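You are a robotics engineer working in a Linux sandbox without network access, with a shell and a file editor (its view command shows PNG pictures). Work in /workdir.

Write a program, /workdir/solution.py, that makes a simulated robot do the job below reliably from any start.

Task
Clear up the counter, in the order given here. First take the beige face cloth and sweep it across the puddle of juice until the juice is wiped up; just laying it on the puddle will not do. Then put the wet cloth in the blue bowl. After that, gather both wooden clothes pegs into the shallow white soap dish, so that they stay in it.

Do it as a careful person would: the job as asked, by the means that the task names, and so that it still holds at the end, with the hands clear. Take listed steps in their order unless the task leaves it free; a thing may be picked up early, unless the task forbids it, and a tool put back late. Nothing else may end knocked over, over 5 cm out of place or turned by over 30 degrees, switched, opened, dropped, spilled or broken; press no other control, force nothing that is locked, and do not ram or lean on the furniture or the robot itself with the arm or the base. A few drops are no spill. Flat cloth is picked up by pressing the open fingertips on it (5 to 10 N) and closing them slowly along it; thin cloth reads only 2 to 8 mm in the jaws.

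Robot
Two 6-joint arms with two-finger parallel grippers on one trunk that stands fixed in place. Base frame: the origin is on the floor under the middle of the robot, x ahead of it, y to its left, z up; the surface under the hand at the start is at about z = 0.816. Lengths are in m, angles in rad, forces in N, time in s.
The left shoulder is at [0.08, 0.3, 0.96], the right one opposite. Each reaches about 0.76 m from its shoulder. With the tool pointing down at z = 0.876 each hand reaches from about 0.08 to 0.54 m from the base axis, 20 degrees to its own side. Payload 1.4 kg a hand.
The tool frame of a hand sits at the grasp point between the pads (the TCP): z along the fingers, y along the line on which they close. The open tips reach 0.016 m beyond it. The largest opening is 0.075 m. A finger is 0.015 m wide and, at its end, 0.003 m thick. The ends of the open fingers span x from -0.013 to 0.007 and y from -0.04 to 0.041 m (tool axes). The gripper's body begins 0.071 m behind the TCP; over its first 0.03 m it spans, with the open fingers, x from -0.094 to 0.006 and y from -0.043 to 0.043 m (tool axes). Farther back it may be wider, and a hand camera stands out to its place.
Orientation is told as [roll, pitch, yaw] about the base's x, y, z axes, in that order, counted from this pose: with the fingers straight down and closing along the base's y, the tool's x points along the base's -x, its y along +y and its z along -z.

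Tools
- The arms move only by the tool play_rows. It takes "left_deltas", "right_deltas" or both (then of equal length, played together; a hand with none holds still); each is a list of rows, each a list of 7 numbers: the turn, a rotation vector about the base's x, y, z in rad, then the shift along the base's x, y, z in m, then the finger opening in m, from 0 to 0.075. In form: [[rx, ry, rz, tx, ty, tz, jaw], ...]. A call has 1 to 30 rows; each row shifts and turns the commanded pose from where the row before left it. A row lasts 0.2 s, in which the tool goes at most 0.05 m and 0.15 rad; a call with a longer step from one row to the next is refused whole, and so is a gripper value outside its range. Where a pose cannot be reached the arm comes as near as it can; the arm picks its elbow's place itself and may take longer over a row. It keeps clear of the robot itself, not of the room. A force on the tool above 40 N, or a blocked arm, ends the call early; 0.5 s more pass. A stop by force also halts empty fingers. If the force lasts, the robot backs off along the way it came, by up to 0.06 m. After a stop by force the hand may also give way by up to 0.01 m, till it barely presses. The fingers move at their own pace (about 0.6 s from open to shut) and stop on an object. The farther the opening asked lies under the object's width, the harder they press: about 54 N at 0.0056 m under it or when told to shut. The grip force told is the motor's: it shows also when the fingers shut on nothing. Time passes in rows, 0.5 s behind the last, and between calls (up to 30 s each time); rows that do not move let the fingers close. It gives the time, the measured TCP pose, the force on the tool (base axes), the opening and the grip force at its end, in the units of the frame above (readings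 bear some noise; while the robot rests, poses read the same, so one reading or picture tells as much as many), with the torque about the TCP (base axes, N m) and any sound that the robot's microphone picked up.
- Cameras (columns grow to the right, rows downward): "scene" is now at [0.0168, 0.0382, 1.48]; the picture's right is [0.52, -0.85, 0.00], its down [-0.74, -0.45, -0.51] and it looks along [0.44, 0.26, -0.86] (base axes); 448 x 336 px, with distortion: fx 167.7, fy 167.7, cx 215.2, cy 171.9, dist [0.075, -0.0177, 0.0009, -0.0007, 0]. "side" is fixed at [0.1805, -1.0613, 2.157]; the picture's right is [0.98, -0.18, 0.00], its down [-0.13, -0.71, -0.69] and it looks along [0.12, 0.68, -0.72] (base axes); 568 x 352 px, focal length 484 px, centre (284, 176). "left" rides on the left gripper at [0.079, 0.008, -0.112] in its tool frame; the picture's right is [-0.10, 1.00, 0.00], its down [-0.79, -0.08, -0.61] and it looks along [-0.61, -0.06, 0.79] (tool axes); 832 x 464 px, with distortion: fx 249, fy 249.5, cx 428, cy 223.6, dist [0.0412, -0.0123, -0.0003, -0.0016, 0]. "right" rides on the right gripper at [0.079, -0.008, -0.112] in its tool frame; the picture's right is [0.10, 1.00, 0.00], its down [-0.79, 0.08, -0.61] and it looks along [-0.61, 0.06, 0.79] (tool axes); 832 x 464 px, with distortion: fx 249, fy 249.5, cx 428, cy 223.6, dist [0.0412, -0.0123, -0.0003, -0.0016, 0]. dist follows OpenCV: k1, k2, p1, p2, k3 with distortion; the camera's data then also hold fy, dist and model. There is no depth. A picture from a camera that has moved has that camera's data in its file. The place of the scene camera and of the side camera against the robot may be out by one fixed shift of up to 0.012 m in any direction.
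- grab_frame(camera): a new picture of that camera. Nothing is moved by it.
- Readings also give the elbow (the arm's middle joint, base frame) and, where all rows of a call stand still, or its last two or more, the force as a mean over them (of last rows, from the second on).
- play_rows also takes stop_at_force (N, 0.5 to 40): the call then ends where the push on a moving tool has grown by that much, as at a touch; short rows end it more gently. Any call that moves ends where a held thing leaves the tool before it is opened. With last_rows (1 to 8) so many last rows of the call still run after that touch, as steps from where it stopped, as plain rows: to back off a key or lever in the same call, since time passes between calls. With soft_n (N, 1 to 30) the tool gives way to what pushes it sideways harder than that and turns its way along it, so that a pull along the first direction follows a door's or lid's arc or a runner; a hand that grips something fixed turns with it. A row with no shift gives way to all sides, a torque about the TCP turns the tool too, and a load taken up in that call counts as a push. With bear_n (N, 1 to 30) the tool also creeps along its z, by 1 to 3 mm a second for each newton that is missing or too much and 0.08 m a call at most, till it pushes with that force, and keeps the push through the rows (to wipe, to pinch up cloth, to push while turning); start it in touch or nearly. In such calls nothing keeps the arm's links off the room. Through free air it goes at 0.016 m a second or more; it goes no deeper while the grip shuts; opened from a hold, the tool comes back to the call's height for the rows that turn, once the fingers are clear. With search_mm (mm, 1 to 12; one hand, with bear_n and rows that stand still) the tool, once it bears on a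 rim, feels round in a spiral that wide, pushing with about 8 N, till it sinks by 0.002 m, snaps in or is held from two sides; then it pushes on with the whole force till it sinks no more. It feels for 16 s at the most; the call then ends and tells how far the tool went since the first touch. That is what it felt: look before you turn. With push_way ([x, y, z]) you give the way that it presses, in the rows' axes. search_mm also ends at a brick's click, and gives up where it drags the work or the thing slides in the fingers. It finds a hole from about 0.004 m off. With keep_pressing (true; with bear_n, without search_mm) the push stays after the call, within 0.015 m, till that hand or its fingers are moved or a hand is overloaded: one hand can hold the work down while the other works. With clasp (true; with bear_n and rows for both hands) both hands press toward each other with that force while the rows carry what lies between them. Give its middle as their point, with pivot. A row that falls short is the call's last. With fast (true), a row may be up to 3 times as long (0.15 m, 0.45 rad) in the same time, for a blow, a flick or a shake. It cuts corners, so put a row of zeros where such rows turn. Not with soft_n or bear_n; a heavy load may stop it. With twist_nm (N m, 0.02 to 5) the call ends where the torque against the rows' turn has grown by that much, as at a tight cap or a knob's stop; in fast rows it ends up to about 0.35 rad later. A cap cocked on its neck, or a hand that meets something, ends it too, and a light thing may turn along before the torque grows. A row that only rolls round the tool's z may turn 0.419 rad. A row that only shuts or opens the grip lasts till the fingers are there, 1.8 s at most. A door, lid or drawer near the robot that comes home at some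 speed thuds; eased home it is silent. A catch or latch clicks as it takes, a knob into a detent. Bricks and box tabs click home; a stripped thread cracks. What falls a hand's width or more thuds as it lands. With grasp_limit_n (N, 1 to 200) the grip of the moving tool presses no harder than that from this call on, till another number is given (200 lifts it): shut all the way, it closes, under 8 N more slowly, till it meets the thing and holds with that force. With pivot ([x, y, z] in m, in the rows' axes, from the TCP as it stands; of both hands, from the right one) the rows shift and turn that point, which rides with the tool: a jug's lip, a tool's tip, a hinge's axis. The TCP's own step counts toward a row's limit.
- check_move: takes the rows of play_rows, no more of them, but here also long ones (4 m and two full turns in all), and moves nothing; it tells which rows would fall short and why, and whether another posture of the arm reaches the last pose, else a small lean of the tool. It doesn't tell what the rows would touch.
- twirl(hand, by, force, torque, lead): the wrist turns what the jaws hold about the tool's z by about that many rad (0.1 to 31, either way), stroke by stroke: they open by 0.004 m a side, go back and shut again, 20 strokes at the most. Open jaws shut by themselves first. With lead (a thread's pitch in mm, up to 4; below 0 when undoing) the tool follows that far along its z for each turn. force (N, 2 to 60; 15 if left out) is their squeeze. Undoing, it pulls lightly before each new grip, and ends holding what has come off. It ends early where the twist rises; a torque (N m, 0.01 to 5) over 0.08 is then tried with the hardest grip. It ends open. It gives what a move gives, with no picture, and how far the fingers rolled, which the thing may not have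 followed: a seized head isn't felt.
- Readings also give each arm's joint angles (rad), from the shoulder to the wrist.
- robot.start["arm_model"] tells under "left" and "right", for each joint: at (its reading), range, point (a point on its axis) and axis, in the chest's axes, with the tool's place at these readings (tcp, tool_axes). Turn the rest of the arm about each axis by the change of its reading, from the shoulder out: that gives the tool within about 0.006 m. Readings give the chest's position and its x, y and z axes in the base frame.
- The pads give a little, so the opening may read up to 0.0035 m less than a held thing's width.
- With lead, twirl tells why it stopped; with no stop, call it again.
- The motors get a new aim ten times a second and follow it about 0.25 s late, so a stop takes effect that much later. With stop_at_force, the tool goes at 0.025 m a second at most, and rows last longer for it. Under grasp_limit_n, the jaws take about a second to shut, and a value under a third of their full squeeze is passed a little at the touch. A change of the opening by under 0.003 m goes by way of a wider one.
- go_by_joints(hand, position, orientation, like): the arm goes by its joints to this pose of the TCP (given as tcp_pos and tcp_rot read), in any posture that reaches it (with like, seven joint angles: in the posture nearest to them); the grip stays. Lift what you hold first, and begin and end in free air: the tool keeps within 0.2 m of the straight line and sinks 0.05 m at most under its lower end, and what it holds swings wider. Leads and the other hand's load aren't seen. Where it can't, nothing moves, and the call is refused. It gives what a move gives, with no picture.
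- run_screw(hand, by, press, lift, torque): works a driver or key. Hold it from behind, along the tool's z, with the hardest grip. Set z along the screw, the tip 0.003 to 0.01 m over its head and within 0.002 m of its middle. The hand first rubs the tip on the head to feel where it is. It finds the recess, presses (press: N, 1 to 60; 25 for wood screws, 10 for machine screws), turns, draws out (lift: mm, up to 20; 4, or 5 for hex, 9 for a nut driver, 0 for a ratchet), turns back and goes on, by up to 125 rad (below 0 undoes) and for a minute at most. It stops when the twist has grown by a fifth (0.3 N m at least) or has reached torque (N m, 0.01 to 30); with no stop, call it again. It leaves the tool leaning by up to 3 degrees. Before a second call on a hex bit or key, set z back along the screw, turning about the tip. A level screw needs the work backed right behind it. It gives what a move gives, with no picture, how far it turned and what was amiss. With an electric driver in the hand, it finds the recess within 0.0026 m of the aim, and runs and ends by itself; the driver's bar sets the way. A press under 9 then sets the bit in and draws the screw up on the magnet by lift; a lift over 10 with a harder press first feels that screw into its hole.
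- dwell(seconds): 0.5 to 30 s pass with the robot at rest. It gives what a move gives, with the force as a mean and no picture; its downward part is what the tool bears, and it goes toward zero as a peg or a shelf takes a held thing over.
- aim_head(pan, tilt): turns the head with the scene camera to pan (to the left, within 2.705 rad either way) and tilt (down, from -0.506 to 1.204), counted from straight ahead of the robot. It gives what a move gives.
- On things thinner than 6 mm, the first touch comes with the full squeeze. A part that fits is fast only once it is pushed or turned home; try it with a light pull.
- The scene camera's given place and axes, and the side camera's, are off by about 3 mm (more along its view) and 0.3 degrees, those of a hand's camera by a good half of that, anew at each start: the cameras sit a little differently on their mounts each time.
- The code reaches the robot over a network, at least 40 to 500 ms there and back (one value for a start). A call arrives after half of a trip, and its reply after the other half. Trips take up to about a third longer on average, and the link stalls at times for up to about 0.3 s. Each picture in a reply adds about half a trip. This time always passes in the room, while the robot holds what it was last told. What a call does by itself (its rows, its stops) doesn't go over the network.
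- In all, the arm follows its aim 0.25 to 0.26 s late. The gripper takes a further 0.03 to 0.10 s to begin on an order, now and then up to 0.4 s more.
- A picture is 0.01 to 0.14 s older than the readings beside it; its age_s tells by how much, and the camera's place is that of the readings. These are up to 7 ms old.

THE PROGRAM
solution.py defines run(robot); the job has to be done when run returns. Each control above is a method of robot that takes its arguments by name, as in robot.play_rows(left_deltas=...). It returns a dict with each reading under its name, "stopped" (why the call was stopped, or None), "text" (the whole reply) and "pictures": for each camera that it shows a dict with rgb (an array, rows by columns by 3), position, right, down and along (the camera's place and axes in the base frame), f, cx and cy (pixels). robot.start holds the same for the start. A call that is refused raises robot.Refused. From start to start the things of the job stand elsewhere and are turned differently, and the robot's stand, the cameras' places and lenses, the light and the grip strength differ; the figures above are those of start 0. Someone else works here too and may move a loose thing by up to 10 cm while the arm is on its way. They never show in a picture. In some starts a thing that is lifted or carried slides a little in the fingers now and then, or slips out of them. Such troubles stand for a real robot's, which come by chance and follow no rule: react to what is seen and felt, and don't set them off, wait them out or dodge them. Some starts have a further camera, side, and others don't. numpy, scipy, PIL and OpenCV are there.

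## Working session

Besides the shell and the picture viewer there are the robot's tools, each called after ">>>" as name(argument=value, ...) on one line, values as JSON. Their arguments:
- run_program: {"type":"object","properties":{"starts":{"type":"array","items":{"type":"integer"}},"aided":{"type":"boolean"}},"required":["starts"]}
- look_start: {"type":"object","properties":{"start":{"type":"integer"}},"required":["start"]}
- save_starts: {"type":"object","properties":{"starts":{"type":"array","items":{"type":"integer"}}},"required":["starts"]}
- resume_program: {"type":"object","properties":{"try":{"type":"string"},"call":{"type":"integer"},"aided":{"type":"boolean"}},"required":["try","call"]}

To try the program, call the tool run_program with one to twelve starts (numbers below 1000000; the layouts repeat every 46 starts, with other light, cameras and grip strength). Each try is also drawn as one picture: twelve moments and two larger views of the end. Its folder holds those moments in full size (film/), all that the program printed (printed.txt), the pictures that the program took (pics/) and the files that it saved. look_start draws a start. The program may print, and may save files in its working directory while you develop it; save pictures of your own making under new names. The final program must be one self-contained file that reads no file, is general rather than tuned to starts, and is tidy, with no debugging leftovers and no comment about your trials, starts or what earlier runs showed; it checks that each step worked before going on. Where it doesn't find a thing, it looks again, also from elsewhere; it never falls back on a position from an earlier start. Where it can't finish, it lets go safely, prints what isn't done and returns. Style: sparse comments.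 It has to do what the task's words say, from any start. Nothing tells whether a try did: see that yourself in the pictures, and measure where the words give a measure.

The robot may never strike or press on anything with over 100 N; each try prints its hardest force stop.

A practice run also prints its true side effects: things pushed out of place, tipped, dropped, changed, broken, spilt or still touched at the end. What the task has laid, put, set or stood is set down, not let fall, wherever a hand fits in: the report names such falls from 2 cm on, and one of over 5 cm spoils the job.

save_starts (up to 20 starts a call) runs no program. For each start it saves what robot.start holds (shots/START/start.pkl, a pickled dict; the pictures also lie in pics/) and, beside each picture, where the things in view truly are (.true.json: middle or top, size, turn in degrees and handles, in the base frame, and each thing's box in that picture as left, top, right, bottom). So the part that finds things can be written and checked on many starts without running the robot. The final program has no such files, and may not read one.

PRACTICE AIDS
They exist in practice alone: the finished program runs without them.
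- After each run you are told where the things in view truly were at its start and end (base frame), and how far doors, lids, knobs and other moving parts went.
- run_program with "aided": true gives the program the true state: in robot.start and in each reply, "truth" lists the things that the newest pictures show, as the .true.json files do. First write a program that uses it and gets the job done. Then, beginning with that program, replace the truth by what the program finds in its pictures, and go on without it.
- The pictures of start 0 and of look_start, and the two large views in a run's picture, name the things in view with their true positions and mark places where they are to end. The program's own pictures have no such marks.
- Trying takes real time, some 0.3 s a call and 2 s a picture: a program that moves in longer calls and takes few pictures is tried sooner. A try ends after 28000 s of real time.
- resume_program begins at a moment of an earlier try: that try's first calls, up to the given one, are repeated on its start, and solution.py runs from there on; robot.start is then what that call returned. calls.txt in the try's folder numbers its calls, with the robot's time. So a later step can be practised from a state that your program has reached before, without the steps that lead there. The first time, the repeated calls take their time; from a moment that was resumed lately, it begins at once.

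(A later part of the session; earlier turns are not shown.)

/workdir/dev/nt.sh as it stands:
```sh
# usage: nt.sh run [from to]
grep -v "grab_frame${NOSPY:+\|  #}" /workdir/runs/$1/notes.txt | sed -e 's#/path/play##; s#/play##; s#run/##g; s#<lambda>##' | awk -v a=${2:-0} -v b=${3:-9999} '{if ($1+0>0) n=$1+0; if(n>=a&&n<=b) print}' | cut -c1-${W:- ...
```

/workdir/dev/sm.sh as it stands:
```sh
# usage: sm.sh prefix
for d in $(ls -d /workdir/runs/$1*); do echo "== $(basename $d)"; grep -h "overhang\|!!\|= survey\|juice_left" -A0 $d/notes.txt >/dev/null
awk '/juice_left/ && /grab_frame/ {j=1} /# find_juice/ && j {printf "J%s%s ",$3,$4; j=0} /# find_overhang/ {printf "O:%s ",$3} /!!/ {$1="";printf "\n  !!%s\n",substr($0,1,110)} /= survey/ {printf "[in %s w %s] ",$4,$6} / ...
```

View /workdir/dev/b.png

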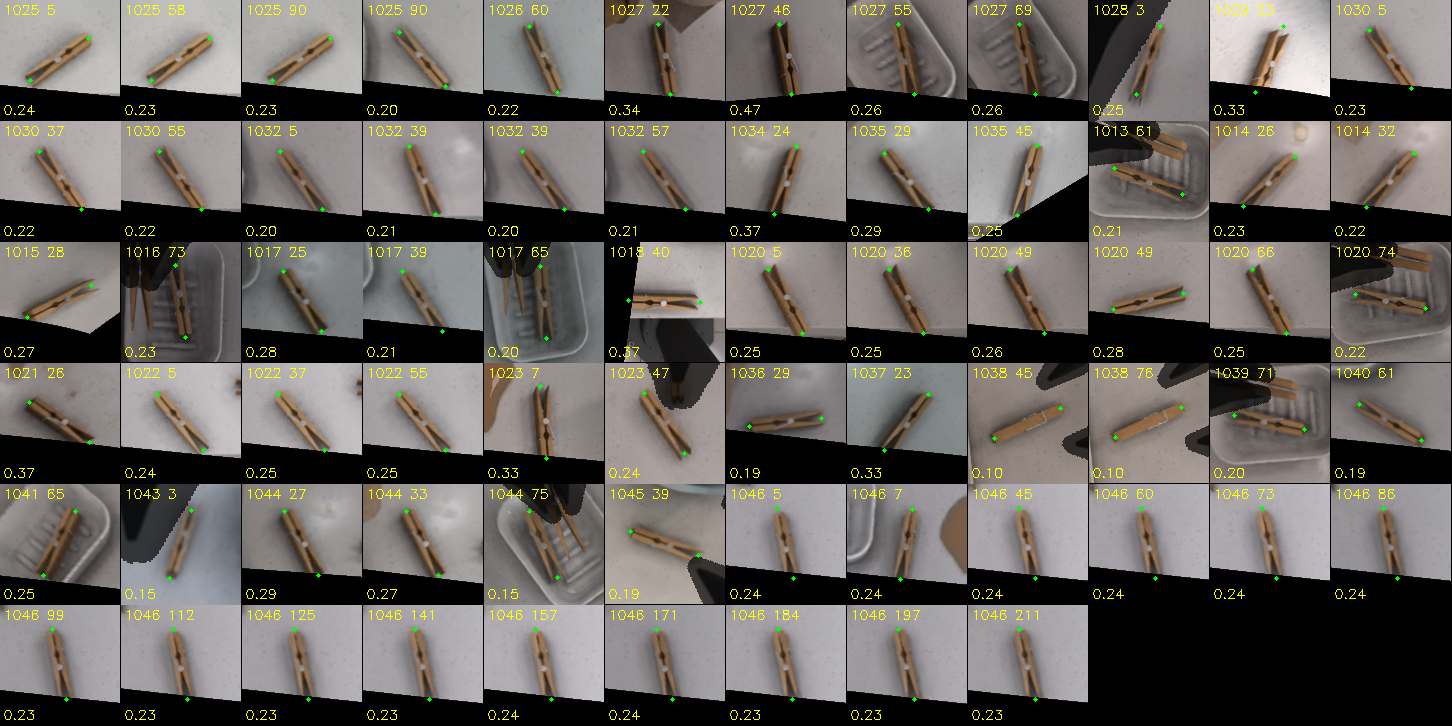

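>>> run_program(starts=[1060,1061,1062,1063,1064,1065,1066,1067,1068,1069,1070,1071])

```text
start 1060: the program ran to its end; ended at 216 s after 82 calls; force stops 0; side effects: none; picture: runs/029_start1060/film.png
truly, at the start (base frame, m): face cloth middle [0.765, 0.328, 0.82]; small plastic bowl middle [0.504, -0.018, 0.852], turned -83.0 degrees; clothes peg middle [0.449, 0.296, 0.821], turned -44.0 degrees; soap dish middle [0.551, 0.418, 0.828], turned -33.0 degrees; clothes peg middle [0.42, 0.184, 0.821], turned 62.0 degrees; top towel drawer middle [0.593, 0.244, 0.657], slid to 0.0 (shut 0.0, open 0.4); nail brush middle [0.73, 0.13, 0.833], turned -5.0 degrees; sponge middle [0.73, 0.02, 0.832]; left cupboard door middle [0.409, -0.241, 0.443], turned to 0.0 degrees (shut 0.0, open 95.0)
truly, at the end (base frame, m): face cloth middle [0.497, -0.022, 0.848]; small plastic bowl middle [0.504, -0.018, 0.852], turned -83.0 degrees; clothes peg middle [0.548, 0.411, 0.83], turned -16.0 degrees; soap dish middle [0.551, 0.418, 0.828], turned -32.0 degrees; clothes peg middle [0.555, 0.441, 0.83], turned -17.0 degrees; nail brush middle [0.73, 0.13, 0.833], turned -5.0 degrees; left cupboard door middle [0.409, -0.241, 0.443], turned to 0.0 degrees (shut 0.0, open 95.0)
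truly, parts that move: top towel drawer slides from 0 (shut) to 400 (open) mm: 0 at the start, 0 to 0 on the way, 0 at the end; left cupboard door turns from 0 (shut) to 95 (open) degrees: 0 at the start, 0 to 0 on the way, 0 at the end; shower gel bottle flip lid turns from 0 (shut) to 150 (open) degrees: -0 at the start, -0 to -0 on the way, -0 at the end; conditioner bottle flip lid turns from 0 (shut) to 150 (open) degrees: -0 at the start, -0 to -0 on the way, -0 at the end; cream cleaner flip lid turns from 0 (shut) to 150 (open) degrees: -0 at the start, -0 to -0 on the way, -0 at the end; second towel drawer slides from 0 (shut) to 400 (open) mm: 0 at the start, 0 to 0 on the way, 0 at the end

start 1061: the program ran to its end; ended at 297 s after 104 calls; force stops 0; side effects: none; picture: runs/029_start1061/film.png
truly, at the start (base frame, m): face cloth middle [0.765, 0.278, 0.82]; small plastic bowl middle [0.564, -0.082, 0.852], turned -84.0 degrees; clothes peg middle [0.411, 0.193, 0.821], turned -115.0 degrees; soap dish middle [0.481, 0.396, 0.828], turned 115.0 degrees; clothes peg middle [0.43, -0.006, 0.821], turned 116.0 degrees; top towel drawer middle [0.593, 0.194, 0.657], slid to 0.0 (shut 0.0, open 0.4); nail brush middle [0.73, 0.08, 0.833], turned -5.0 degrees; sponge middle [0.73, -0.03, 0.832]; left cupboard door middle [0.409, -0.291, 0.443], turned to 0.0 degrees (shut 0.0, open 95.0)
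truly, at the end (base frame, m): face cloth middle [0.57, -0.072, 0.85]; small plastic bowl middle [0.564, -0.082, 0.852], turned -84.0 degrees; clothes peg middle [0.48, 0.398, 0.83], turned 136.0 degrees; soap dish middle [0.488, 0.402, 0.828], turned 119.0 degrees; clothes peg middle [0.51, 0.414, 0.829], turned -63.0 degrees; sponge middle [0.73, -0.03, 0.832]; nail brush middle [0.73, 0.08, 0.833], turned -5.0 degrees; left cupboard door middle [0.409, -0.291, 0.443], turned to 0.0 degrees (shut 0.0, open 95.0)
truly, parts that move: top towel drawer slides from 0 (shut) to 400 (open) mm: 0 at the start, 0 to 0 on the way, 0 at the end; left cupboard door turns from 0 (shut) to 95 (open) degrees: 0 at the start, 0 to 0 on the way, 0 at the end; shower gel bottle flip lid turns from 0 (shut) to 150 (open) degrees: -0 at the start, -0 to -0 on the way, -0 at the end; second towel drawer slides from 0 (shut) to 400 (open) mm: 0 at the start, 0 to 0 on the way, 0 at the end; conditioner bottle flip lid turns from 0 (shut) to 150 (open) degrees: -0 at the start, -0 to -0 on the way, -0 at the end; cream cleaner flip lid turns from 0 (shut) to 150 (open) degrees: -0 at the start, -0 to -0 on the way, -0 at the end; spray bottle trigger turns from 0 (shut) to 20 (open) degrees: -0 at the start, -0 to -0 on the way, -0 at the end
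[call 75] Setback: a move was cut short (stopped in row 26 (left hand): the held thing left the tool; the commanded pose is now the measured one)

start 1062: the program ran to its end; ended at 206 s after 74 calls; force stops 0; side effects: none; picture: runs/029_start1062/film.png
truly, at the start (base frame, m): face cloth middle [0.715, 0.278, 0.82]; small plastic bowl middle [0.519, 0.01, 0.852], turned 179.0 degrees; clothes peg middle [0.42, 0.303, 0.821], turned 99.0 degrees; soap dish middle [0.524, 0.421, 0.828], turned 178.0 degrees; clothes peg middle [0.39, -0.021, 0.821], turned -55.0 degrees; top towel drawer middle [0.543, 0.194, 0.657], slid to 0.0 (shut 0.0, open 0.4); nail brush middle [0.68, 0.08, 0.833], turned -5.0 degrees; sponge middle [0.68, -0.03, 0.832]; left cupboard door middle [0.359, -0.291, 0.443], turned to 0.0 degrees (shut 0.0, open 95.0)
truly, at the end (base frame, m): face cloth middle [0.512, -0.003, 0.85]; small plastic bowl middle [0.519, 0.01, 0.852], turned 179.0 degrees; clothes peg middle [0.528, 0.411, 0.83], turned -178.0 degrees; soap dish middle [0.524, 0.422, 0.828], turned 178.0 degrees; clothes peg middle [0.522, 0.448, 0.829], turned 1.0 degrees; sponge middle [0.68, -0.03, 0.832]; nail brush middle [0.68, 0.08, 0.833], turned -5.0 degrees; left cupboard door middle [0.359, -0.291, 0.443], turned to 0.0 degrees (shut 0.0, open 95.0); top towel drawer middle [0.543, 0.194, 0.657], slid to 0.0 (shut 0.0, open 0.4)
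truly, parts that move: top towel drawer slides from 0 (shut) to 400 (open) mm: 0 at the start, 0 to 0 on the way, 0 at the end; left cupboard door turns from 0 (shut) to 95 (open) degrees: 0 at the start, 0 to 0 on the way, 0 at the end; shower gel bottle flip lid turns from 0 (shut) to 150 (open) degrees: -0 at the start, -0 to -0 on the way, -0 at the end; conditioner bottle flip lid turns from 0 (shut) to 150 (open) degrees: -0 at the start, -0 to -0 on the way, -0 at the end; cream cleaner flip lid turns from 0 (shut) to 150 (open) degrees: -0 at the start, -0 to -0 on the way, -0 at the end; second towel drawer slides from 0 (shut) to 400 (open) mm: 0 at the start, 0 to 0 on the way, 0 at the end

start 1063: the program ran to its end; ended at 249 s after 109 calls; force stops 0; side effects: none; picture: runs/029_start1063/film.png
truly, at the start (base frame, m): face cloth middle [0.715, 0.278, 0.82]; small plastic bowl middle [0.425, -0.043, 0.852], turned 91.0 degrees; clothes peg middle [0.406, 0.226, 0.821], turned 31.0 degrees; soap dish middle [0.469, 0.325, 0.828], turned 9.0 degrees; clothes peg middle [0.424, 0.131, 0.821], turned 5.0 degrees; top towel drawer middle [0.543, 0.194, 0.657], slid to 0.0 (shut 0.0, open 0.4); nail brush middle [0.68, 0.08, 0.833], turned -5.0 degrees; sponge middle [0.68, -0.03, 0.832]; left cupboard door middle [0.359, -0.291, 0.443], turned to 0.0 degrees (shut 0.0, open 95.0)
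truly, at the end (base frame, m): face cloth middle [0.432, -0.048, 0.85]; small plastic bowl middle [0.423, -0.053, 0.852], turned 90.0 degrees; clothes peg middle [0.464, 0.317, 0.83], turned 4.0 degrees; soap dish middle [0.469, 0.325, 0.828], turned 9.0 degrees; clothes peg middle [0.465, 0.35, 0.829], turned 9.0 degrees; sponge middle [0.68, -0.03, 0.832]; nail brush middle [0.68, 0.08, 0.833], turned -5.0 degrees; left cupboard door middle [0.359, -0.291, 0.443], turned to 0.0 degrees (shut 0.0, open 95.0)
truly, parts that move: top towel drawer slides from 0 (shut) to 400 (open) mm: 0 at the start, 0 to 0 on the way, 0 at the end; left cupboard door turns from 0 (shut) to 95 (open) degrees: 0 at the start, 0 to 0 on the way, 0 at the end; shower gel bottle flip lid turns from 0 (shut) to 150 (open) degrees: -0 at the start, -0 to -0 on the way, -0 at the end; conditioner bottle flip lid turns from 0 (shut) to 150 (open) degrees: -0 at the start, -0 to -0 on the way, -0 at the end; second towel drawer slides from 0 (shut) to 400 (open) mm: 0 at the start, 0 to 0 on the way, 0 at the end; cream cleaner flip lid turns from 0 (shut) to 150 (open) degrees: -0 at the start, -0 to -0 on the way, -0 at the end; spray bottle trigger turns from 0 (shut) to 20 (open) degrees: -0 at the start, -0 to -0 on the way, -0 at the end
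[call 71] Setback: the fingers did not shut on the peg alone
[call 84] Setback: the fingers did not shut on the peg alone

start 1064: the program ran to its end; ended at 254 s after 85 calls; force stops 0; side effects: none; picture: runs/029_start1064/film.png
truly, at the start (base frame, m): face cloth middle [0.765, 0.278, 0.82]; small plastic bowl middle [0.508, -0.031, 0.852], turned 85.0 degrees; clothes peg middle [0.466, 0.155, 0.821], turned 87.0 degrees; soap dish middle [0.515, 0.372, 0.828], turned -68.0 degrees; clothes peg middle [0.4, 0.211, 0.821], turned 88.0 degrees; top towel drawer middle [0.593, 0.194, 0.657], slid to 0.0 (shut 0.0, open 0.4); nail brush middle [0.73, 0.08, 0.833], turned -5.0 degrees; sponge middle [0.73, -0.03, 0.832]; left cupboard door middle [0.409, -0.291, 0.443], turned to 0.0 degrees (shut 0.0, open 95.0)
truly, at the end (base frame, m): face cloth middle [0.509, -0.044, 0.851]; small plastic bowl middle [0.508, -0.031, 0.852], turned 85.0 degrees; clothes peg middle [0.512, 0.373, 0.83], turned -88.0 degrees; soap dish middle [0.518, 0.374, 0.828], turned -69.0 degrees; clothes peg middle [0.539, 0.372, 0.831], turned 92.0 degrees; sponge middle [0.73, -0.03, 0.832]; left cupboard door middle [0.409, -0.291, 0.443], turned to 0.0 degrees (shut 0.0, open 95.0); nail brush middle [0.73, 0.08, 0.833], turned -5.0 degrees
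truly, parts that move: top towel drawer slides from 0 (shut) to 400 (open) mm: 0 at the start, 0 to 0 on the way, 0 at the end; left cupboard door turns from 0 (shut) to 95 (open) degrees: 0 at the start, 0 to 0 on the way, 0 at the end; shower gel bottle flip lid turns from 0 (shut) to 150 (open) degrees: -0 at the start, -0 to -0 on the way, -0 at the end; second towel drawer slides from 0 (shut) to 400 (open) mm: 0 at the start, 0 to 0 on the way, 0 at the end; conditioner bottle flip lid turns from 0 (shut) to 150 (open) degrees: -0 at the start, -0 to -0 on the way, -0 at the end; cream cleaner flip lid turns from 0 (shut) to 150 (open) degrees: -0 at the start, -0 to -0 on the way, -0 at the end; spray bottle trigger turns from 0 (shut) to 20 (open) degrees: -0 at the start, -0 to -0 on the way, -0 at the end

start 1065: the program ran to its end; ended at 235 s after 94 calls; force stops 0; side effects: none; picture: runs/029_start1065/film.png
truly, at the start (base frame, m): face cloth middle [0.765, 0.328, 0.82]; small plastic bowl middle [0.519, -0.015, 0.852], turned -67.0 degrees; clothes peg middle [0.457, 0.227, 0.821], turned 88.0 degrees; soap dish middle [0.563, 0.373, 0.828], turned -152.0 degrees; clothes peg middle [0.548, 0.16, 0.821], turned -18.0 degrees; top towel drawer middle [0.593, 0.244, 0.657], slid to 0.0 (shut 0.0, open 0.4); nail brush middle [0.73, 0.13, 0.833], turned -5.0 degrees; sponge middle [0.73, 0.02, 0.832]; left cupboard door middle [0.409, -0.241, 0.443], turned to 0.0 degrees (shut 0.0, open 95.0)
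truly, at the end (base frame, m): face cloth middle [0.52, -0.017, 0.851]; small plastic bowl middle [0.519, -0.015, 0.852], turned -67.0 degrees; clothes peg middle [0.563, 0.363, 0.83], turned 9.0 degrees; soap dish middle [0.563, 0.373, 0.828], turned -152.0 degrees; clothes peg middle [0.563, 0.393, 0.83], turned 14.0 degrees; nail brush middle [0.73, 0.13, 0.833], turned -5.0 degrees; left cupboard door middle [0.409, -0.241, 0.443], turned to 0.0 degrees (shut 0.0, open 95.0)
truly, parts that move: top towel drawer slides from 0 (shut) to 400 (open) mm: 0 at the start, 0 to 0 on the way, 0 at the end; left cupboard door turns from 0 (shut) to 95 (open) degrees: 0 at the start, 0 to 0 on the way, 0 at the end; shower gel bottle flip lid turns from 0 (shut) to 150 (open) degrees: -0 at the start, -0 to -0 on the way, -0 at the end; conditioner bottle flip lid turns from 0 (shut) to 150 (open) degrees: -0 at the start, -0 to -0 on the way, -0 at the end; cream cleaner flip lid turns from 0 (shut) to 150 (open) degrees: -0 at the start, -0 to -0 on the way, -0 at the end; second towel drawer slides from 0 (shut) to 400 (open) mm: 0 at the start, 0 to 0 on the way, 0 at the end; spray bottle trigger turns from 0 (shut) to 20 (open) degrees: -0 at the start, -0 to -0 on the way, -0 at the end

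start 1066: the program ran to its end; ended at 276 s after 96 calls; force stops 0; side effects: none; picture: runs/029_start1066/film.png
truly, at the start (base frame, m): face cloth middle [0.765, 0.328, 0.82]; small plastic bowl middle [0.495, -0.056, 0.852], turned 1.0 degrees; clothes peg middle [0.425, 0.256, 0.821], turned 104.0 degrees; soap dish middle [0.459, 0.39, 0.828], turned -82.0 degrees; clothes peg middle [0.405, 0.092, 0.821], turned -152.0 degrees; top towel drawer middle [0.593, 0.244, 0.657], slid to 0.0 (shut 0.0, open 0.4); nail brush middle [0.73, 0.13, 0.833], turned -5.0 degrees; sponge middle [0.73, 0.02, 0.832]; left cupboard door middle [0.409, -0.241, 0.443], turned to 0.0 degrees (shut 0.0, open 95.0)
truly, at the end (base frame, m): face cloth middle [0.501, -0.055, 0.848]; small plastic bowl middle [0.495, -0.056, 0.852], turned 1.0 degrees; clothes peg middle [0.448, 0.394, 0.83], turned -95.0 degrees; soap dish middle [0.458, 0.39, 0.828], turned -82.0 degrees; clothes peg middle [0.476, 0.391, 0.83], turned -95.0 degrees; nail brush middle [0.73, 0.13, 0.833], turned -5.0 degrees; left cupboard door middle [0.409, -0.241, 0.443], turned to 0.0 degrees (shut 0.0, open 95.0)
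truly, parts that move: top towel drawer slides from 0 (shut) to 400 (open) mm: 0 at the start, 0 to 0 on the way, 0 at the end; left cupboard door turns from 0 (shut) to 95 (open) degrees: 0 at the start, 0 to 0 on the way, 0 at the end; shower gel bottle flip lid turns from 0 (shut) to 150 (open) degrees: -0 at the start, -0 to -0 on the way, -0 at the end; conditioner bottle flip lid turns from 0 (shut) to 150 (open) degrees: -0 at the start, -0 to -0 on the way, -0 at the end; cream cleaner flip lid turns from 0 (shut) to 150 (open) degrees: -0 at the start, -0 to -0 on the way, -0 at the end; second towel drawer slides from 0 (shut) to 400 (open) mm: 0 at the start, 0 to 0 on the way, 0 at the end; spray bottle trigger turns from 0 (shut) to 20 (open) degrees: -0 at the start, -0 to -0 on the way, -0 at the end
[call 71] Setback: the fingers did not shut on the peg alone

start 1067: the program ran to its end; ended at 248 s after 84 calls; force stops 0; side effects: none; picture: runs/029_start1067/film.png
truly, at the start (base frame, m): face cloth middle [0.715, 0.378, 0.82]; small plastic bowl middle [0.468, -0.014, 0.852], turned 165.0 degrees; clothes peg middle [0.478, 0.369, 0.821], turned 9.0 degrees; soap dish middle [0.5, 0.486, 0.828], turned -94.0 degrees; clothes peg middle [0.397, 0.269, 0.821], turned 55.0 degrees; top towel drawer middle [0.543, 0.294, 0.657], slid to 0.0 (shut 0.0, open 0.4); nail brush middle [0.68, 0.18, 0.833], turned -5.0 degrees; sponge middle [0.68, 0.07, 0.832]
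truly, at the end (base frame, m): face cloth middle [0.468, -0.008, 0.85]; small plastic bowl middle [0.468, -0.014, 0.852], turned 165.0 degrees; clothes peg middle [0.523, 0.483, 0.83], turned 85.0 degrees; soap dish middle [0.504, 0.485, 0.828], turned -93.0 degrees; clothes peg middle [0.497, 0.481, 0.83], turned 90.0 degrees; nail brush middle [0.68, 0.18, 0.833], turned -5.0 degrees; sponge middle [0.68, 0.07, 0.832]
truly, parts that move: top towel drawer slides from 0 (shut) to 400 (open) mm: 0 at the start, 0 to 0 on the way, 0 at the end; shower gel bottle flip lid turns from 0 (shut) to 150 (open) degrees: -0 at the start, -0 to -0 on the way, -0 at the end; conditioner bottle flip lid turns from 0 (shut) to 150 (open) degrees: -0 at the start, -0 to -0 on the way, -0 at the end; second towel drawer slides from 0 (shut) to 400 (open) mm: 0 at the start, 0 to 0 on the way, 0 at the end; cream cleaner flip lid turns from 0 (shut) to 150 (open) degrees: -0 at the start, -0 to -0 on the way, -0 at the end; spray bottle trigger turns from 0 (shut) to 20 (open) degrees: -0 at the start, -0 to -0 on the way, -0 at the end

start 1068: the program ran to its end; ended at 185 s after 73 calls; force stops 0; side effects: none; picture: runs/029_start1068/film.png
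truly, at the start (base frame, m): face cloth middle [0.765, 0.328, 0.82]; small plastic bowl middle [0.526, -0.022, 0.852], turned -3.0 degrees; clothes peg middle [0.409, 0.218, 0.821], turned 40.0 degrees; soap dish middle [0.49, 0.403, 0.828], turned 154.0 degrees; clothes peg middle [0.446, 0.127, 0.821], turned -89.0 degrees; top towel drawer middle [0.593, 0.244, 0.657], slid to 0.0 (shut 0.0, open 0.4); nail brush middle [0.73, 0.13, 0.833], turned -5.0 degrees; sponge middle [0.73, 0.02, 0.832]; left cupboard door middle [0.409, -0.241, 0.443], turned to 0.0 degrees (shut 0.0, open 95.0)
truly, at the end (base frame, m): face cloth middle [0.527, -0.019, 0.85]; small plastic bowl middle [0.526, -0.022, 0.852], turned -3.0 degrees; clothes peg middle [0.495, 0.426, 0.83], turned -17.0 degrees; soap dish middle [0.49, 0.404, 0.828], turned 154.0 degrees; clothes peg middle [0.484, 0.393, 0.83], turned -16.0 degrees; nail brush middle [0.73, 0.13, 0.833], turned -5.0 degrees; left cupboard door middle [0.409, -0.241, 0.443], turned to 0.0 degrees (shut 0.0, open 95.0)
truly, parts that move: top towel drawer slides from 0 (shut) to 400 (open) mm: 0 at the start, 0 to 0 on the way, 0 at the end; left cupboard door turns from 0 (shut) to 95 (open) degrees: 0 at the start, 0 to 0 on the way, 0 at the end; shower gel bottle flip lid turns from 0 (shut) to 150 (open) degrees: -0 at the start, -0 to -0 on the way, -0 at the end; conditioner bottle flip lid turns from 0 (shut) to 150 (open) degrees: -0 at the start, -0 to -0 on the way, -0 at the end; second towel drawer slides from 0 (shut) to 400 (open) mm: 0 at the start, 0 to 0 on the way, 0 at the end; cream cleaner flip lid turns from 0 (shut) to 150 (open) degrees: -0 at the start, -0 to -0 on the way, -0 at the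 end

start 1069: the program ran to its end; ended at 203 s after 75 calls; force stops 0; side effects: none; picture: runs/029_start1069/film.png
truly, at the start (base frame, m): face cloth middle [0.765, 0.378, 0.82]; small plastic bowl middle [0.507, 0.03, 0.852], turned 97.0 degrees; clothes peg middle [0.427, 0.313, 0.821], turned 56.0 degrees; soap dish middle [0.528, 0.505, 0.828], turned -96.0 degrees; clothes peg middle [0.511, 0.212, 0.821], turned -176.0 degrees; top towel drawer middle [0.593, 0.294, 0.657], slid to 0.0 (shut 0.0, open 0.4); nail brush middle [0.73, 0.18, 0.833], turned -5.0 degrees; sponge middle [0.73, 0.07, 0.832]
truly, at the end (base frame, m): face cloth middle [0.491, 0.025, 0.851]; small plastic bowl middle [0.507, 0.03, 0.852], turned 97.0 degrees; clothes peg middle [0.514, 0.509, 0.83], turned 71.0 degrees; soap dish middle [0.527, 0.506, 0.828], turned -96.0 degrees; clothes peg middle [0.544, 0.508, 0.83], turned -109.0 degrees; nail brush middle [0.73, 0.18, 0.833], turned -5.0 degrees; sponge middle [0.73, 0.07, 0.832]
truly, parts that move: top towel drawer slides from 0 (shut) to 400 (open) mm: 0 at the start, 0 to 0 on the way, 0 at the end; shower gel bottle flip lid turns from 0 (shut) to 150 (open) degrees: -0 at the start, -0 to -0 on the way, -0 at the end; conditioner bottle flip lid turns from 0 (shut) to 150 (open) degrees: -0 at the start, -0 to -0 on the way, -0 at the end; cream cleaner flip lid turns from 0 (shut) to 150 (open) degrees: -0 at the start, -0 to -0 on the way, -0 at the end; second towel drawer slides from 0 (shut) to 400 (open) mm: 0 at the start, 0 to 0 on the way, 0 at the end; spray bottle trigger turns from 0 (shut) to 20 (open) degrees: -0 at the start, -0 to -0 on the way, -0 at the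 end

start 1070: the program ran to its end; ended at 233 s after 94 calls; force stops 0; side effects: none; picture: runs/029_start1070/film.png
truly, at the start (base frame, m): face cloth middle [0.715, 0.378, 0.82]; small plastic bowl middle [0.452, 0.013, 0.852], turned -71.0 degrees; clothes peg middle [0.379, 0.379, 0.821], turned 21.0 degrees; soap dish middle [0.455, 0.513, 0.828], turned 73.0 degrees; clothes peg middle [0.452, 0.168, 0.821], turned -53.0 degrees; top towel drawer middle [0.543, 0.294, 0.657], slid to 0.0 (shut 0.0, open 0.4); nail brush middle [0.68, 0.18, 0.833], turned -5.0 degrees; sponge middle [0.68, 0.07, 0.832]
truly, at the end (base frame, m): face cloth middle [0.452, 0.004, 0.848]; small plastic bowl middle [0.452, 0.013, 0.852], turned -71.0 degrees; clothes peg middle [0.466, 0.507, 0.83], turned 63.0 degrees; soap dish middle [0.453, 0.513, 0.828], turned 72.0 degrees; clothes peg middle [0.429, 0.515, 0.83], turned 74.0 degrees; nail brush middle [0.68, 0.18, 0.833], turned -5.0 degrees; sponge middle [0.68, 0.07, 0.832]
truly, parts that move: top towel drawer slides from 0 (shut) to 400 (open) mm: 0 at the start, 0 to 0 on the way, 0 at the end; shower gel bottle flip lid turns from 0 (shut) to 150 (open) degrees: -0 at the start, -0 to -0 on the way, -0 at the end; conditioner bottle flip lid turns from 0 (shut) to 150 (open) degrees: -0 at the start, -0 to -0 on the way, -0 at the end; cream cleaner flip lid turns from 0 (shut) to 150 (open) degrees: -0 at the start, -0 to -0 on the way, -0 at the end; second towel drawer slides from 0 (shut) to 400 (open) mm: 0 at the start, 0 to 0 on the way, 0 at the end; spray bottle trigger turns from 0 (shut) to 20 (open) degrees: -0 at the start, -0 to -0 on the way, -0 at the end
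[call 69] Setback: the fingers did not shut on the peg alone

start 1071: the program ran to its end; ended at 243 s after 95 calls; force stops 0; side effects: none; picture: runs/029_start1071/film.png
truly, at the start (base frame, m): face cloth middle [0.765, 0.328, 0.82]; small plastic bowl middle [0.541, -0.021, 0.852], turned 18.0 degrees; clothes peg middle [0.425, 0.325, 0.821], turned -139.0 degrees; soap dish middle [0.426, 0.435, 0.828], turned 88.0 degrees; clothes peg middle [0.411, 0.208, 0.821], turned -54.0 degrees; top towel drawer middle [0.593, 0.244, 0.657], slid to 0.0 (shut 0.0, open 0.4); nail brush middle [0.73, 0.13, 0.833], turned -5.0 degrees; sponge middle [0.73, 0.02, 0.832]; left cupboard door middle [0.409, -0.241, 0.443], turned to 0.0 degrees (shut 0.0, open 95.0)
truly, at the end (base frame, m): face cloth middle [0.55, -0.016, 0.85]; small plastic bowl middle [0.541, -0.021, 0.852], turned 18.0 degrees; clothes peg middle [0.447, 0.418, 0.83], turned -107.0 degrees; soap dish middle [0.427, 0.435, 0.828], turned 88.0 degrees; clothes peg middle [0.422, 0.427, 0.83], turned 78.0 degrees; nail brush middle [0.73, 0.13, 0.833], turned -5.0 degrees; left cupboard door middle [0.409, -0.241, 0.443], turned to 0.0 degrees (shut 0.0, open 95.0)
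truly, parts that move: top towel drawer slides from 0 (shut) to 400 (open) mm: 0 at the start, 0 to 0 on the way, 0 at the end; left cupboard door turns from 0 (shut) to 95 (open) degrees: 0 at the start, 0 to 0 on the way, 0 at the end; shower gel bottle flip lid turns from 0 (shut) to 150 (open) degrees: -0 at the start, -0 to -0 on the way, -0 at the end; conditioner bottle flip lid turns from 0 (shut) to 150 (open) degrees: -0 at the start, -0 to -0 on the way, -0 at the end; cream cleaner flip lid turns from 0 (shut) to 150 (open) degrees: -0 at the start, -0 to -0 on the way, -0 at the end; second towel drawer slides from 0 (shut) to 400 (open) mm: 0 at the start, 0 to 0 on the way, 0 at the end
[call 49] Setback: the fingers did not shut on the peg alone
```

```bash
cd /workdir; sh dev/sm.sh 029 | grep -v '^$' | cut -c1-170; grep leant runs/029*/notes.txt | cut -c1-250; W=200 sh dev/nt.sh 029_start1061 60 104 | grep -v "find_bowl\|find_juice"
```

```text
== 029_start1060
[in 0 w False] P0.0036/57.1 J(311,1.0) J(0,1.0) O:None [in 1.0 w True] [in 1.0 w True] [in 1.0 w True] 
== 029_start1061
[in 0 w False] P0.0038/50.8 J(116,1.0) J(0,1.0) O:None [in 1.0 w True] [in 1.0 w True] 
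  !! Setback: a move was cut short (stopped in row 26 (left hand): the held thing left the tool; the commanded pos
[in 1.0 w True] [in 1.0 w True] 
== 029_start1062
[in 0 w False] P0.0038/57.9 J(0,1.0) O:None [in 1.0 w True] [in 1.0 w True] [in 1.0 w True] 
== 029_start1063
[in 0 w False] P0.0041/56.4 J(148,1.0) J(0,1.0) O:None [in 1.0 w True] [in 1.0 w True] 
  !! Setback: the fingers did not shut on the peg alone
[in 1.0 w True] 
  !! Setback: the fingers did not shut on the peg alone
[in 1.0 w True] [in 1.0 w True] 
== 029_start1064
[in 0 w False] P0.0038/56.6 J(68,0.99) J(0,0.93) O:None [in 1.0 w True] [in 1.0 w True] [in 1.0 w True] 
== 029_start1065
[in 0 w False] P0.004/55.8 J(41,1.0) J(16,0.98) J(0,0.9) O:None [in 1.0 w True] [in 1.0 w True] [in 1.0 w True] 
== 029_start1066
[in 0 w False] P0.0044/43.7 J(197,1.0) J(0,1.0) O:None [in 1.0 w True] [in 1.0 w True] 
  !! Setback: the fingers did not shut on the peg alone
[in 1.0 w True] [in 1.0 w True] 
== 029_start1067
[in 0 w False] P0.0039/48.6 J(75,0.95) J(0,0.99) O:None [in 1.0 w True] [in 1.0 w True] [in 1.0 w True] 
== 029_start1068
[in 0 w False] P0.0073/40.5 J(0,0.92) O:None [in 1.0 w True] [in 1.0 w True] [in 1.0 w True] 
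== 029_start1069
[in 0 w False] P0.0081/8.0 J(0,1.0) O:None [in 1.0 w True] [in 1.0 w True] [in 1.0 w True] 
== 029_start1070
[in 0 w False] P0.0035/53.4 J(129,1.0) J(5,1.0) O:None [in 1.0 w True] [in 1.0 w True] 
  !! Setback: the fingers did not shut on the peg alone
[in 1.0 w True] [in 1.0 w True] 
== 029_start1071
[in 0 w False] P0.0045/59.8 J(16,0.99) J(0,0.99) O:None [in 1.0 w True] 
  !! Setback: the fingers did not shut on the peg alone
[in 1.0 w True] [in 1.0 w True] [in 1.0 w True] 
60 168.1 lay_peg/press/shift [0.4725, 0.3945, 0.844] [ -1.  11. -49.] F [3.9, -0.7, 4.2] jaw 0.0114 58.0 
61 169.0 lay_peg/press/shift [0.4726, 0.3946, 0.8436] [ -1.  11. -49.] F [7.2, -2.1, 7.2] jaw 0.0114 58.3 
62 170.3 move_peg/lay_peg/set_jaw [0.4733, 0.3948, 0.8418] [ -1.  12. -49.] F [2.8, -0.4, 3.2] jaw 0.0219 0.0 
63 172.3 move_peg/lay_peg/shift [0.4695, 0.3949, 0.8714] [ -2.  12. -49.] F [3.5, -0.6, -1.5] jaw 0.0219 0.0 
64 176.8 look_from/travel/follow [0.3229, 0.219, 1.0401] [  2. -10.  -2.] F [4.7, -0.2, 1.9] jaw 0.0219 0.1 
65 178.0 survey/look_from/set_jaw [0.3223, 0.2185, 1.0397] [  2. -10.  -2.] F [3.1, -0.2, 1.8] jaw 0.0 43.5 
   # find_dish [0.48, 0.398, 2.025, 0.708]
   # find_pegs [[0.471, 0.396, 2.314, 0.009], [0.427, -0.0, 2.026, 0.0]]
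67 184.6 look_from/travel/follow [0.3897, 0.1991, 1.0794] [  2. -20.  -2.] F [-6.0, 4.0, -6.2] jaw 0.0 43.0 
   # find_dish [0.478, 0.398, 2.025, 0.794]
   # find_pegs [[0.471, 0.396, 2.319, 0.009], [0.427, 0.001, 2.025, 0.0]]
   = survey in_bowl 1.0 wiped True dish [0.478, 0.398, 2.025, 0.794] bowl [0.556, -0.072, 0.071, 0.498] loose [[0.427, -0.0, 2.026, 0.0]] laid [[0.471, 0.396, 2.319, 0.009]]
69 204.4 move_peg/travel/follow [0.4257, 0.0069, 0.9163] [  1. -28. -65.] F [3.0, -3.1, 2.4] jaw 0.04 0.1 
   # find_pegs [[0.43, -0.001, 2.028, 0.0]]
71 207.0 approach/move/follow [0.4268, 0.0049, 0.8478] [  1. -28. -65.] F [-3.2, 2.1, 2.2] jaw 0.04 0.0 
72 208.6 touch_down/press/shift [0.4278, 0.0043, 0.8308] [  1. -28. -65.] F [4.1, -1.7, 6.5] jaw 0.04 0.0 
73 210.1 move_peg/pick_peg/set_jaw [0.4248, 0.0016, 0.8303] [  0. -29. -65.] F [2.1, -0.3, 4.9] jaw 0.011 57.9 
74 212.0 move_peg/pick_peg/shift [0.4219, 0.0062, 0.861] [ -1. -27. -65.] F [0.0, -0.6, -2.9] jaw 0.011 58.4 
75 218.9 lay_peg/travel/follow [0.4722, 0.2374, 0.9283] [  2. -17.  43.] F [2.4, -0.4, 0.9] jaw 0.0001 43.8 ['stopped in row 26 (left hand): the held thing left the tool; the commanded pose is now the
   !! Setback: a move was cut short (stopped in row 26 (left hand): the held thing left the tool; the commanded pose is now the measured one)
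76 220.0 work/let_go/set_jaw [0.4722, 0.2375, 0.9272] [  2. -17.  42.] F [3.2, -0.3, 1.8] jaw 0.0146 0.1 
77 221.2 let_go/move/follow [0.4712, 0.2381, 0.9508] [  2. -17.  42.] F [-2.3, 0.4, -3.3] jaw 0.0146 0.0 
78 223.4 look_from/travel/follow [0.3238, 0.2224, 1.0392] [  2. -10.  -2.] F [0.2, 0.7, -0.8] jaw 0.0146 0.0 
79 224.5 survey/look_from/set_jaw [0.3226, 0.222, 1.0394] [  2. -10.  -2.] F [2.4, 0.4, 0.9] jaw 0.0 44.5 
   # find_dish [0.48, 0.398, 2.025, 0.737]
   # find_pegs [[0.471, 0.396, 2.317, 0.009]]
81 230.4 look_from/travel/follow [0.3885, 0.2013, 1.0778] [  2. -20.  -2.] F [-6.3, 3.4, -6.1] jaw 0.0 44.5 
   # find_dish [0.478, 0.398, 2.025, 0.8]
   # find_pegs [[0.471, 0.396, 2.313, 0.009], [0.48, 0.204, -2.946, 0.0]]
   = survey in_bowl 1.0 wiped True dish [0.478, 0.398, 2.025, 0.8] bowl [0.558, -0.072, 0.071, 0.494] loose [[0.48, 0.204, -2.946, 0.0]] laid [[0.471, 0.396, 2.313, 0.009]]
83 255.7 move_peg/travel/follow [0.4707, 0.199, 0.9134] [  3. -29.   8.] F [3.2, -1.7, 1.9] jaw 0.0399 0.1 
   # find_pegs [[0.481, 0.203, -2.944, 0.0]]
85 258.4 approach/move/follow [0.4734, 0.2006, 0.8487] [  3. -29.   8.] F [1.8, -1.5, 2.3] jaw 0.0399 0.1 
86 259.9 touch_down/press/shift [0.4745, 0.2002, 0.8289] [  3. -29.   8.] F [-0.2, -1.1, 5.3] jaw 0.0399 0.0 
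87 261.7 move_peg/pick_peg/set_jaw [0.476, 0.2002, 0.8286] [  2. -29.   8.] F [-0.1, -0.8, 4.4] jaw 0.0108 57.6 
88 263.6 move_peg/pick_peg/shift [0.4698, 0.2029, 0.8619] [  3. -28.   8.] F [0.9, -0.3, -4.3] jaw 0.0108 57.9 
89 268.8 lay_peg/travel/follow [0.5027, 0.3946, 0.9043] [ -6. -31. 116.] F [-3.7, -0.7, -0.2] jaw 0.0108 58.4 
   # find_dish [0.48, 0.398, 2.025, 0.754]
91 272.1 approach/move/follow [0.5095, 0.3972, 0.868] [ -7. -31. 117.] F [1.6, -1.6, 3.1] jaw 0.0108 58.0 
92 273.0 lay_peg/approach/shift [0.5051, 0.3969, 0.8602] [ -6. -31. 116.] F [1.9, -0.4, 1.0] jaw 0.0108 57.7 
93 273.9 lay_peg/approach/shift [0.504, 0.3971, 0.8606] [ -6. -31. 116.] F [-6.2, -1.2, -1.3] jaw 0.0108 58.1 
94 274.9 lay_peg/approach/shift [0.5087, 0.399, 0.8675] [ -7. -31. 117.] F [-5.3, -0.9, -0.8] jaw 0.0108 57.9 
95 276.6 lay_peg/press/shift [0.5092, 0.4, 0.8487] [ -7. -31. 117.] F [3.4, -0.9, 2.9] jaw 0.0108 58.1 
96 277.5 lay_peg/press/shift [0.509, 0.3999, 0.8427] [ -7. -31. 116.] F [2.5, -1.4, 3.9] jaw 0.0108 58.3 
97 278.4 lay_peg/press/shift [0.5091, 0.4, 0.8421] [ -7. -31. 116.] F [5.1, -0.5, 5.8] jaw 0.0108 58.3 
98 279.8 move_peg/lay_peg/set_jaw [0.5093, 0.403, 0.8398] [ -7. -31. 117.] F [1.3, -1.0, 4.4] jaw 0.0219 0.1 
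99 281.7 move_peg/lay_peg/shift [0.5051, 0.4013, 0.8682] [ -5. -32. 115.] F [-0.7, -0.5, -2.1] jaw 0.022 0.0 
100 288.0 look_from/travel/follow [0.3242, 0.2182, 1.0376] [  2. -10.  -1.] F [3.4, -0.7, 1.1] jaw 0.022 0.1 
101 289.1 survey/look_from/set_jaw [0.3231, 0.2182, 1.0379] [  2. -10.  -2.] F [3.1, -1.2, 1.2] jaw 0.0001 44.8 
   # find_dish [0.486, 0.406, 2.094, 0.699]
   # find_pegs [[0.479, 0.401, 2.409, 0.009], [0.504, 0.423, 1.99, 0.009]]
103 296.0 look_from/travel/follow [0.3875, 0.1992, 1.0795] [  2. -20.  -2.] F [-5.8, 3.1, -5.5] jaw 0.0001 44.7 
   # find_dish [0.486, 0.404, 2.094, 0.774]
   # find_pegs [[0.48, 0.401, 2.409, 0.009], [0.508, 0.413, 1.99, 0.009]]
   = survey in_bowl 1.0 wiped True dish [0.486, 0.404, 2.094, 0.774] bowl [0.556, -0.07, 0.071, 0.496] loose [] laid [[0.48, 0.401, 2.409, 0.009], [0.508, 0.413, 1.99, 0.009]]
```

```bash
cd /workdir; W=220 sh dev/nt.sh 029_start1063 58 100 | grep -v "find_bowl\|find_juice\|look_from"; cat dev/raw.py
```

```text
58 143.3 lay_peg/press/shift [0.4679, 0.3157, 0.8412] [1. 1. 4.] F [-0.6, -0.8, 4.6] jaw 0.0109 56.2 
59 144.6 move_peg/lay_peg/set_jaw [0.4681, 0.3168, 0.8412] [1. 1. 4.] F [-2.7, -0.6, 2.8] jaw 0.0219 0.1 
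60 146.4 move_peg/lay_peg/shift [0.4632, 0.3169, 0.8748] [1. 3. 4.] F [-0.6, -1.1, -4.0] jaw 0.0219 0.1 
   # find_dish [0.468, 0.33, 0.14, 0.738]
   # find_pegs [[0.471, 0.319, -3.071, 0.009], [0.429, 0.135, -3.067, 0.0]]
   # find_dish [0.47, 0.328, 0.14, 0.765]
   # find_pegs [[0.47, 0.318, -3.067, 0.009], [0.429, 0.134, -3.066, 0.0]]
   = survey in_bowl 1.0 wiped True dish [0.47, 0.328, 0.14, 0.765] bowl [0.426, -0.034, 0.071, 0.624] loose [[0.429, 0.135, -3.067, 0.0]] laid [[0.47, 0.318, -3.067, 0.009]]
66 163.9 move_peg/travel/follow [0.4272, 0.1343, 0.914] [1. 1. 4.] F [-4.9, 2.3, -0.4] jaw 0.0401 0.1 
   # find_pegs [[0.428, 0.133, -3.061, 0.0]]
68 166.2 approach/move/follow [0.4272, 0.1328, 0.8469] [1. 1. 4.] F [-0.1, 0.9, 1.6] jaw 0.0401 0.1 
69 167.6 touch_down/press/shift [0.427, 0.1334, 0.8322] [1. 1. 4.] F [-0.2, 0.9, 6.1] jaw 0.0401 0.0 
70 169.0 move_peg/pick_peg/set_jaw [0.4274, 0.1336, 0.8322] [1. 0. 4.] F [0.5, 0.7, 4.5] jaw 0.0001 38.2 
71 170.2 move_peg/pick_peg/set_jaw [0.4283, 0.129, 0.8323] [0. 0. 4.] F [1.7, -0.7, 4.8] jaw 0.0149 0.0 
   !! Setback: the fingers did not shut on the peg alone
72 171.2 work/let_go/set_jaw [0.4294, 0.1245, 0.8327] [-0.  0.  4.] F [0.9, -1.4, 5.0] jaw 0.0298 0.0 
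73 174.1 let_go/move/follow [0.4239, 0.1301, 0.951] [-1. -1.  4.] F [3.9, -1.5, -0.9] jaw 0.0301 0.2 
   # find_dish [0.47, 0.332, 0.14, 0.731]
   # find_pegs [[0.47, 0.32, -3.074, 0.009], [0.407, 0.075, 3.013, 0.0]]
   # find_dish [0.47, 0.328, 0.14, 0.765]
   # find_pegs [[0.47, 0.318, -3.068, 0.009], [0.408, 0.074, 3.01, 0.0]]
   = survey in_bowl 1.0 wiped True dish [0.47, 0.328, 0.14, 0.765] bowl [0.424, -0.036, 0.071, 0.605] loose [[0.407, 0.075, 3.013, 0.0]] laid [[0.47, 0.318, -3.068, 0.009]]
79 191.0 move_peg/travel/follow [0.4071, 0.0811, 0.9168] [-14.   1.  -7.] F [1.6, 0.2, 1.9] jaw 0.0261 0.1 
   # find_pegs [[0.405, 0.071, 3.01, 0.0]]
81 193.3 approach/move/follow [0.4033, 0.0729, 0.8515] [-14.   1.  -7.] F [2.0, 0.7, 1.4] jaw 0.0261 0.1 
82 194.9 touch_down/press/shift [0.4036, 0.0728, 0.8352] [-14.   1.  -7.] F [2.8, -0.4, 5.8] jaw 0.0261 0.1 
83 196.5 move_peg/pick_peg/set_jaw [0.4045, 0.0734, 0.8339] [-15.   1.  -7.] F [2.0, 0.0, 5.0] jaw 0.0137 55.7 
84 197.8 move_peg/pick_peg/set_jaw [0.4042, 0.068, 0.8356] [-16.   1.  -7.] F [2.4, 0.0, 6.0] jaw 0.0284 0.1 
   !! Setback: the fingers did not shut on the peg alone
85 198.8 work/let_go/set_jaw [0.4044, 0.0633, 0.8377] [-17.   1.  -7.] F [1.8, -2.1, 6.0] jaw 0.0433 0.0 
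86 201.4 let_go/move/follow [0.3994, 0.0712, 0.951] [-15.   3.  -7.] F [-3.2, 0.7, -2.3] jaw 0.0436 0.1 
   # find_dish [0.47, 0.33, 0.14, 0.726]
   # find_pegs [[0.47, 0.32, -3.071, 0.009], [0.407, 0.069, 2.998, 0.0]]
   # find_dish [0.47, 0.328, 0.14, 0.776]
   # find_pegs [[0.47, 0.318, -3.07, 0.009], [0.409, 0.068, 2.995, 0.0]]
   = survey in_bowl 1.0 wiped True dish [0.47, 0.328, 0.14, 0.776] bowl [0.424, -0.046, 0.071, 0.627] loose [[0.407, 0.069, 2.998, 0.0]] laid [[0.47, 0.318, -3.07, 0.009]]
92 218.0 move_peg/travel/follow [0.4036, 0.0725, 0.921] [-14.  -9.  -5.] F [-0.5, 1.4, 1.8] jaw 0.04 0.0 
   # find_pegs [[0.406, 0.066, 3.001, 0.0]]
94 220.3 approach/move/follow [0.4027, 0.0706, 0.8536] [-15.  -8.  -5.] F [0.7, 0.1, 2.7] jaw 0.04 0.0 
95 222.0 touch_down/press/shift [0.4031, 0.07, 0.8362] [-15.  -8.  -5.] F [1.3, 0.4, 7.7] jaw 0.04 0.0 
96 223.6 move_peg/pick_peg/set_jaw [0.4037, 0.0696, 0.8327] [-15.  -9.  -5.] F [2.6, 0.7, 4.7] jaw 0.0111 56.0 
97 225.4 move_peg/pick_peg/shift [0.3986, 0.072, 0.8642] [-14.  -7.  -5.] F [0.3, 0.7, -2.0] jaw 0.0111 55.9 
98 230.6 lay_peg/travel/follow [0.4655, 0.3509, 0.9095] [-15.  -8.   7.] F [1.0, 0.6, 2.0] jaw 0.0111 56.1 
   # find_dish [0.47, 0.326, 0.14, 0.746]
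100 233.4 approach/move/follow [0.4665, 0.351, 0.8624] [-15.  -8.   7.] F [3.2, 2.2, 1.5] jaw 0.0111 55.0 
# raw.py scale cols run:call ...
from rp import *
ims=[];k=float(sys.argv[1])
for a in sys.argv[3:]:
    r,*cs=a.split(':');L=log(r)
    for c in cs:
        im=pic(L[int(c)][2]['pictures']['left'])['rgb'];ims.append(up(cv2.resize(im,None,fx=k,fy=k,interpolation=cv2.INTER_AREA),f'{r[9:]} {c}'))
sheet(ims,int(sys.argv[2]),'a.png')
```

```bash
cd /workdir; grep -h "pick_peg/set_jaw" runs/02[3-9]*/notes.txt | awk '{j=$(NF-1); f=$NF; if (f>20) print j}' | sort -n | uniq -c | awk '{printf "%s:%s ",$2,$1}'; echo; grep "pick_peg/set_jaw" runs/0[12]*/notes.txt | awk '{j=$(NF-1); f=$NF; if (f>20 && j>0.0122) print}' | cut -c1-190; ls runs/029_start1061 runs/029_start1061/film; cat runs/029_start1061/printed.txt
```

```text
0.0:13 0.0001:4 0.0002:1 0.0003:1 0.0091:1 0.0107:3 0.0108:4 0.0109:17 0.011:32 0.0111:27 0.0112:41 0.0113:22 0.0114:11 0.0115:5 0.0116:2 0.0137:1 
runs/020_start54/notes.txt:112 282.2 move_peg/pick_peg/set_jaw/play [0.4695, 0.3477, 0.8422] [  3.   0. -84.] F [-5.0, 0.5, 3.2] jaw 0.0 43.1 ['stops so far: 1, the hardest at 40 N']
runs/020_start54/notes.txt:113 284.0 move_peg/pick_peg/set_jaw/play [0.4689, 0.3475, 0.8434] [  3.   1. -83.] F [0.0, -0.4, 0.1] jaw 0.0147 0.0 ['stops so far: 1, the hardest at 40 N']
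runs/021_start58/notes.txt:80 195.1 move_peg/pick_peg/set_jaw/play [0.451, 0.1717, 0.8304] [ -4. -19. -37.] F [-0.2, -0.9, 4.7] jaw 0.023 53.6 
runs/021_start58/notes.txt:103 258.2 move_peg/pick_peg/set_jaw/play [0.4526, 0.1735, 0.8287] [ -5. -29. -31.] F [-1.1, 0.1, 6.3] jaw 0.0226 54.5 
runs/022_start58/notes.txt:81 200.5 move_peg/pick_peg/set_jaw/play [0.4427, 0.1704, 0.8302] [ -4. -19. -37.] F [0.4, 0.0, 4.0] jaw 0.0227 54.2 
runs/029_start1063/notes.txt:83 196.5 move_peg/pick_peg/set_jaw/play [0.4045, 0.0734, 0.8339] [-15.   1.  -7.] F [2.0, 0.0, 5.0] jaw 0.0137 55.7 
runs/029_start1061:
calls.txt
film
film.png
log.pkl
notes.txt
pics
printed.txt
solution.py

runs/029_start1061/film:
00_0s.png
01_27s.png
02_39s.png
03_60s.png
04_89s.png
05_106s.png
06_126s.png
07_143s.png
08_172s.png
09_219s.png
10_256s.png
11_297s.png
[call 75] Setback: a move was cut short (stopped in row 26 (left hand): the held thing left the tool; the commanded pose is now the measured one)
```

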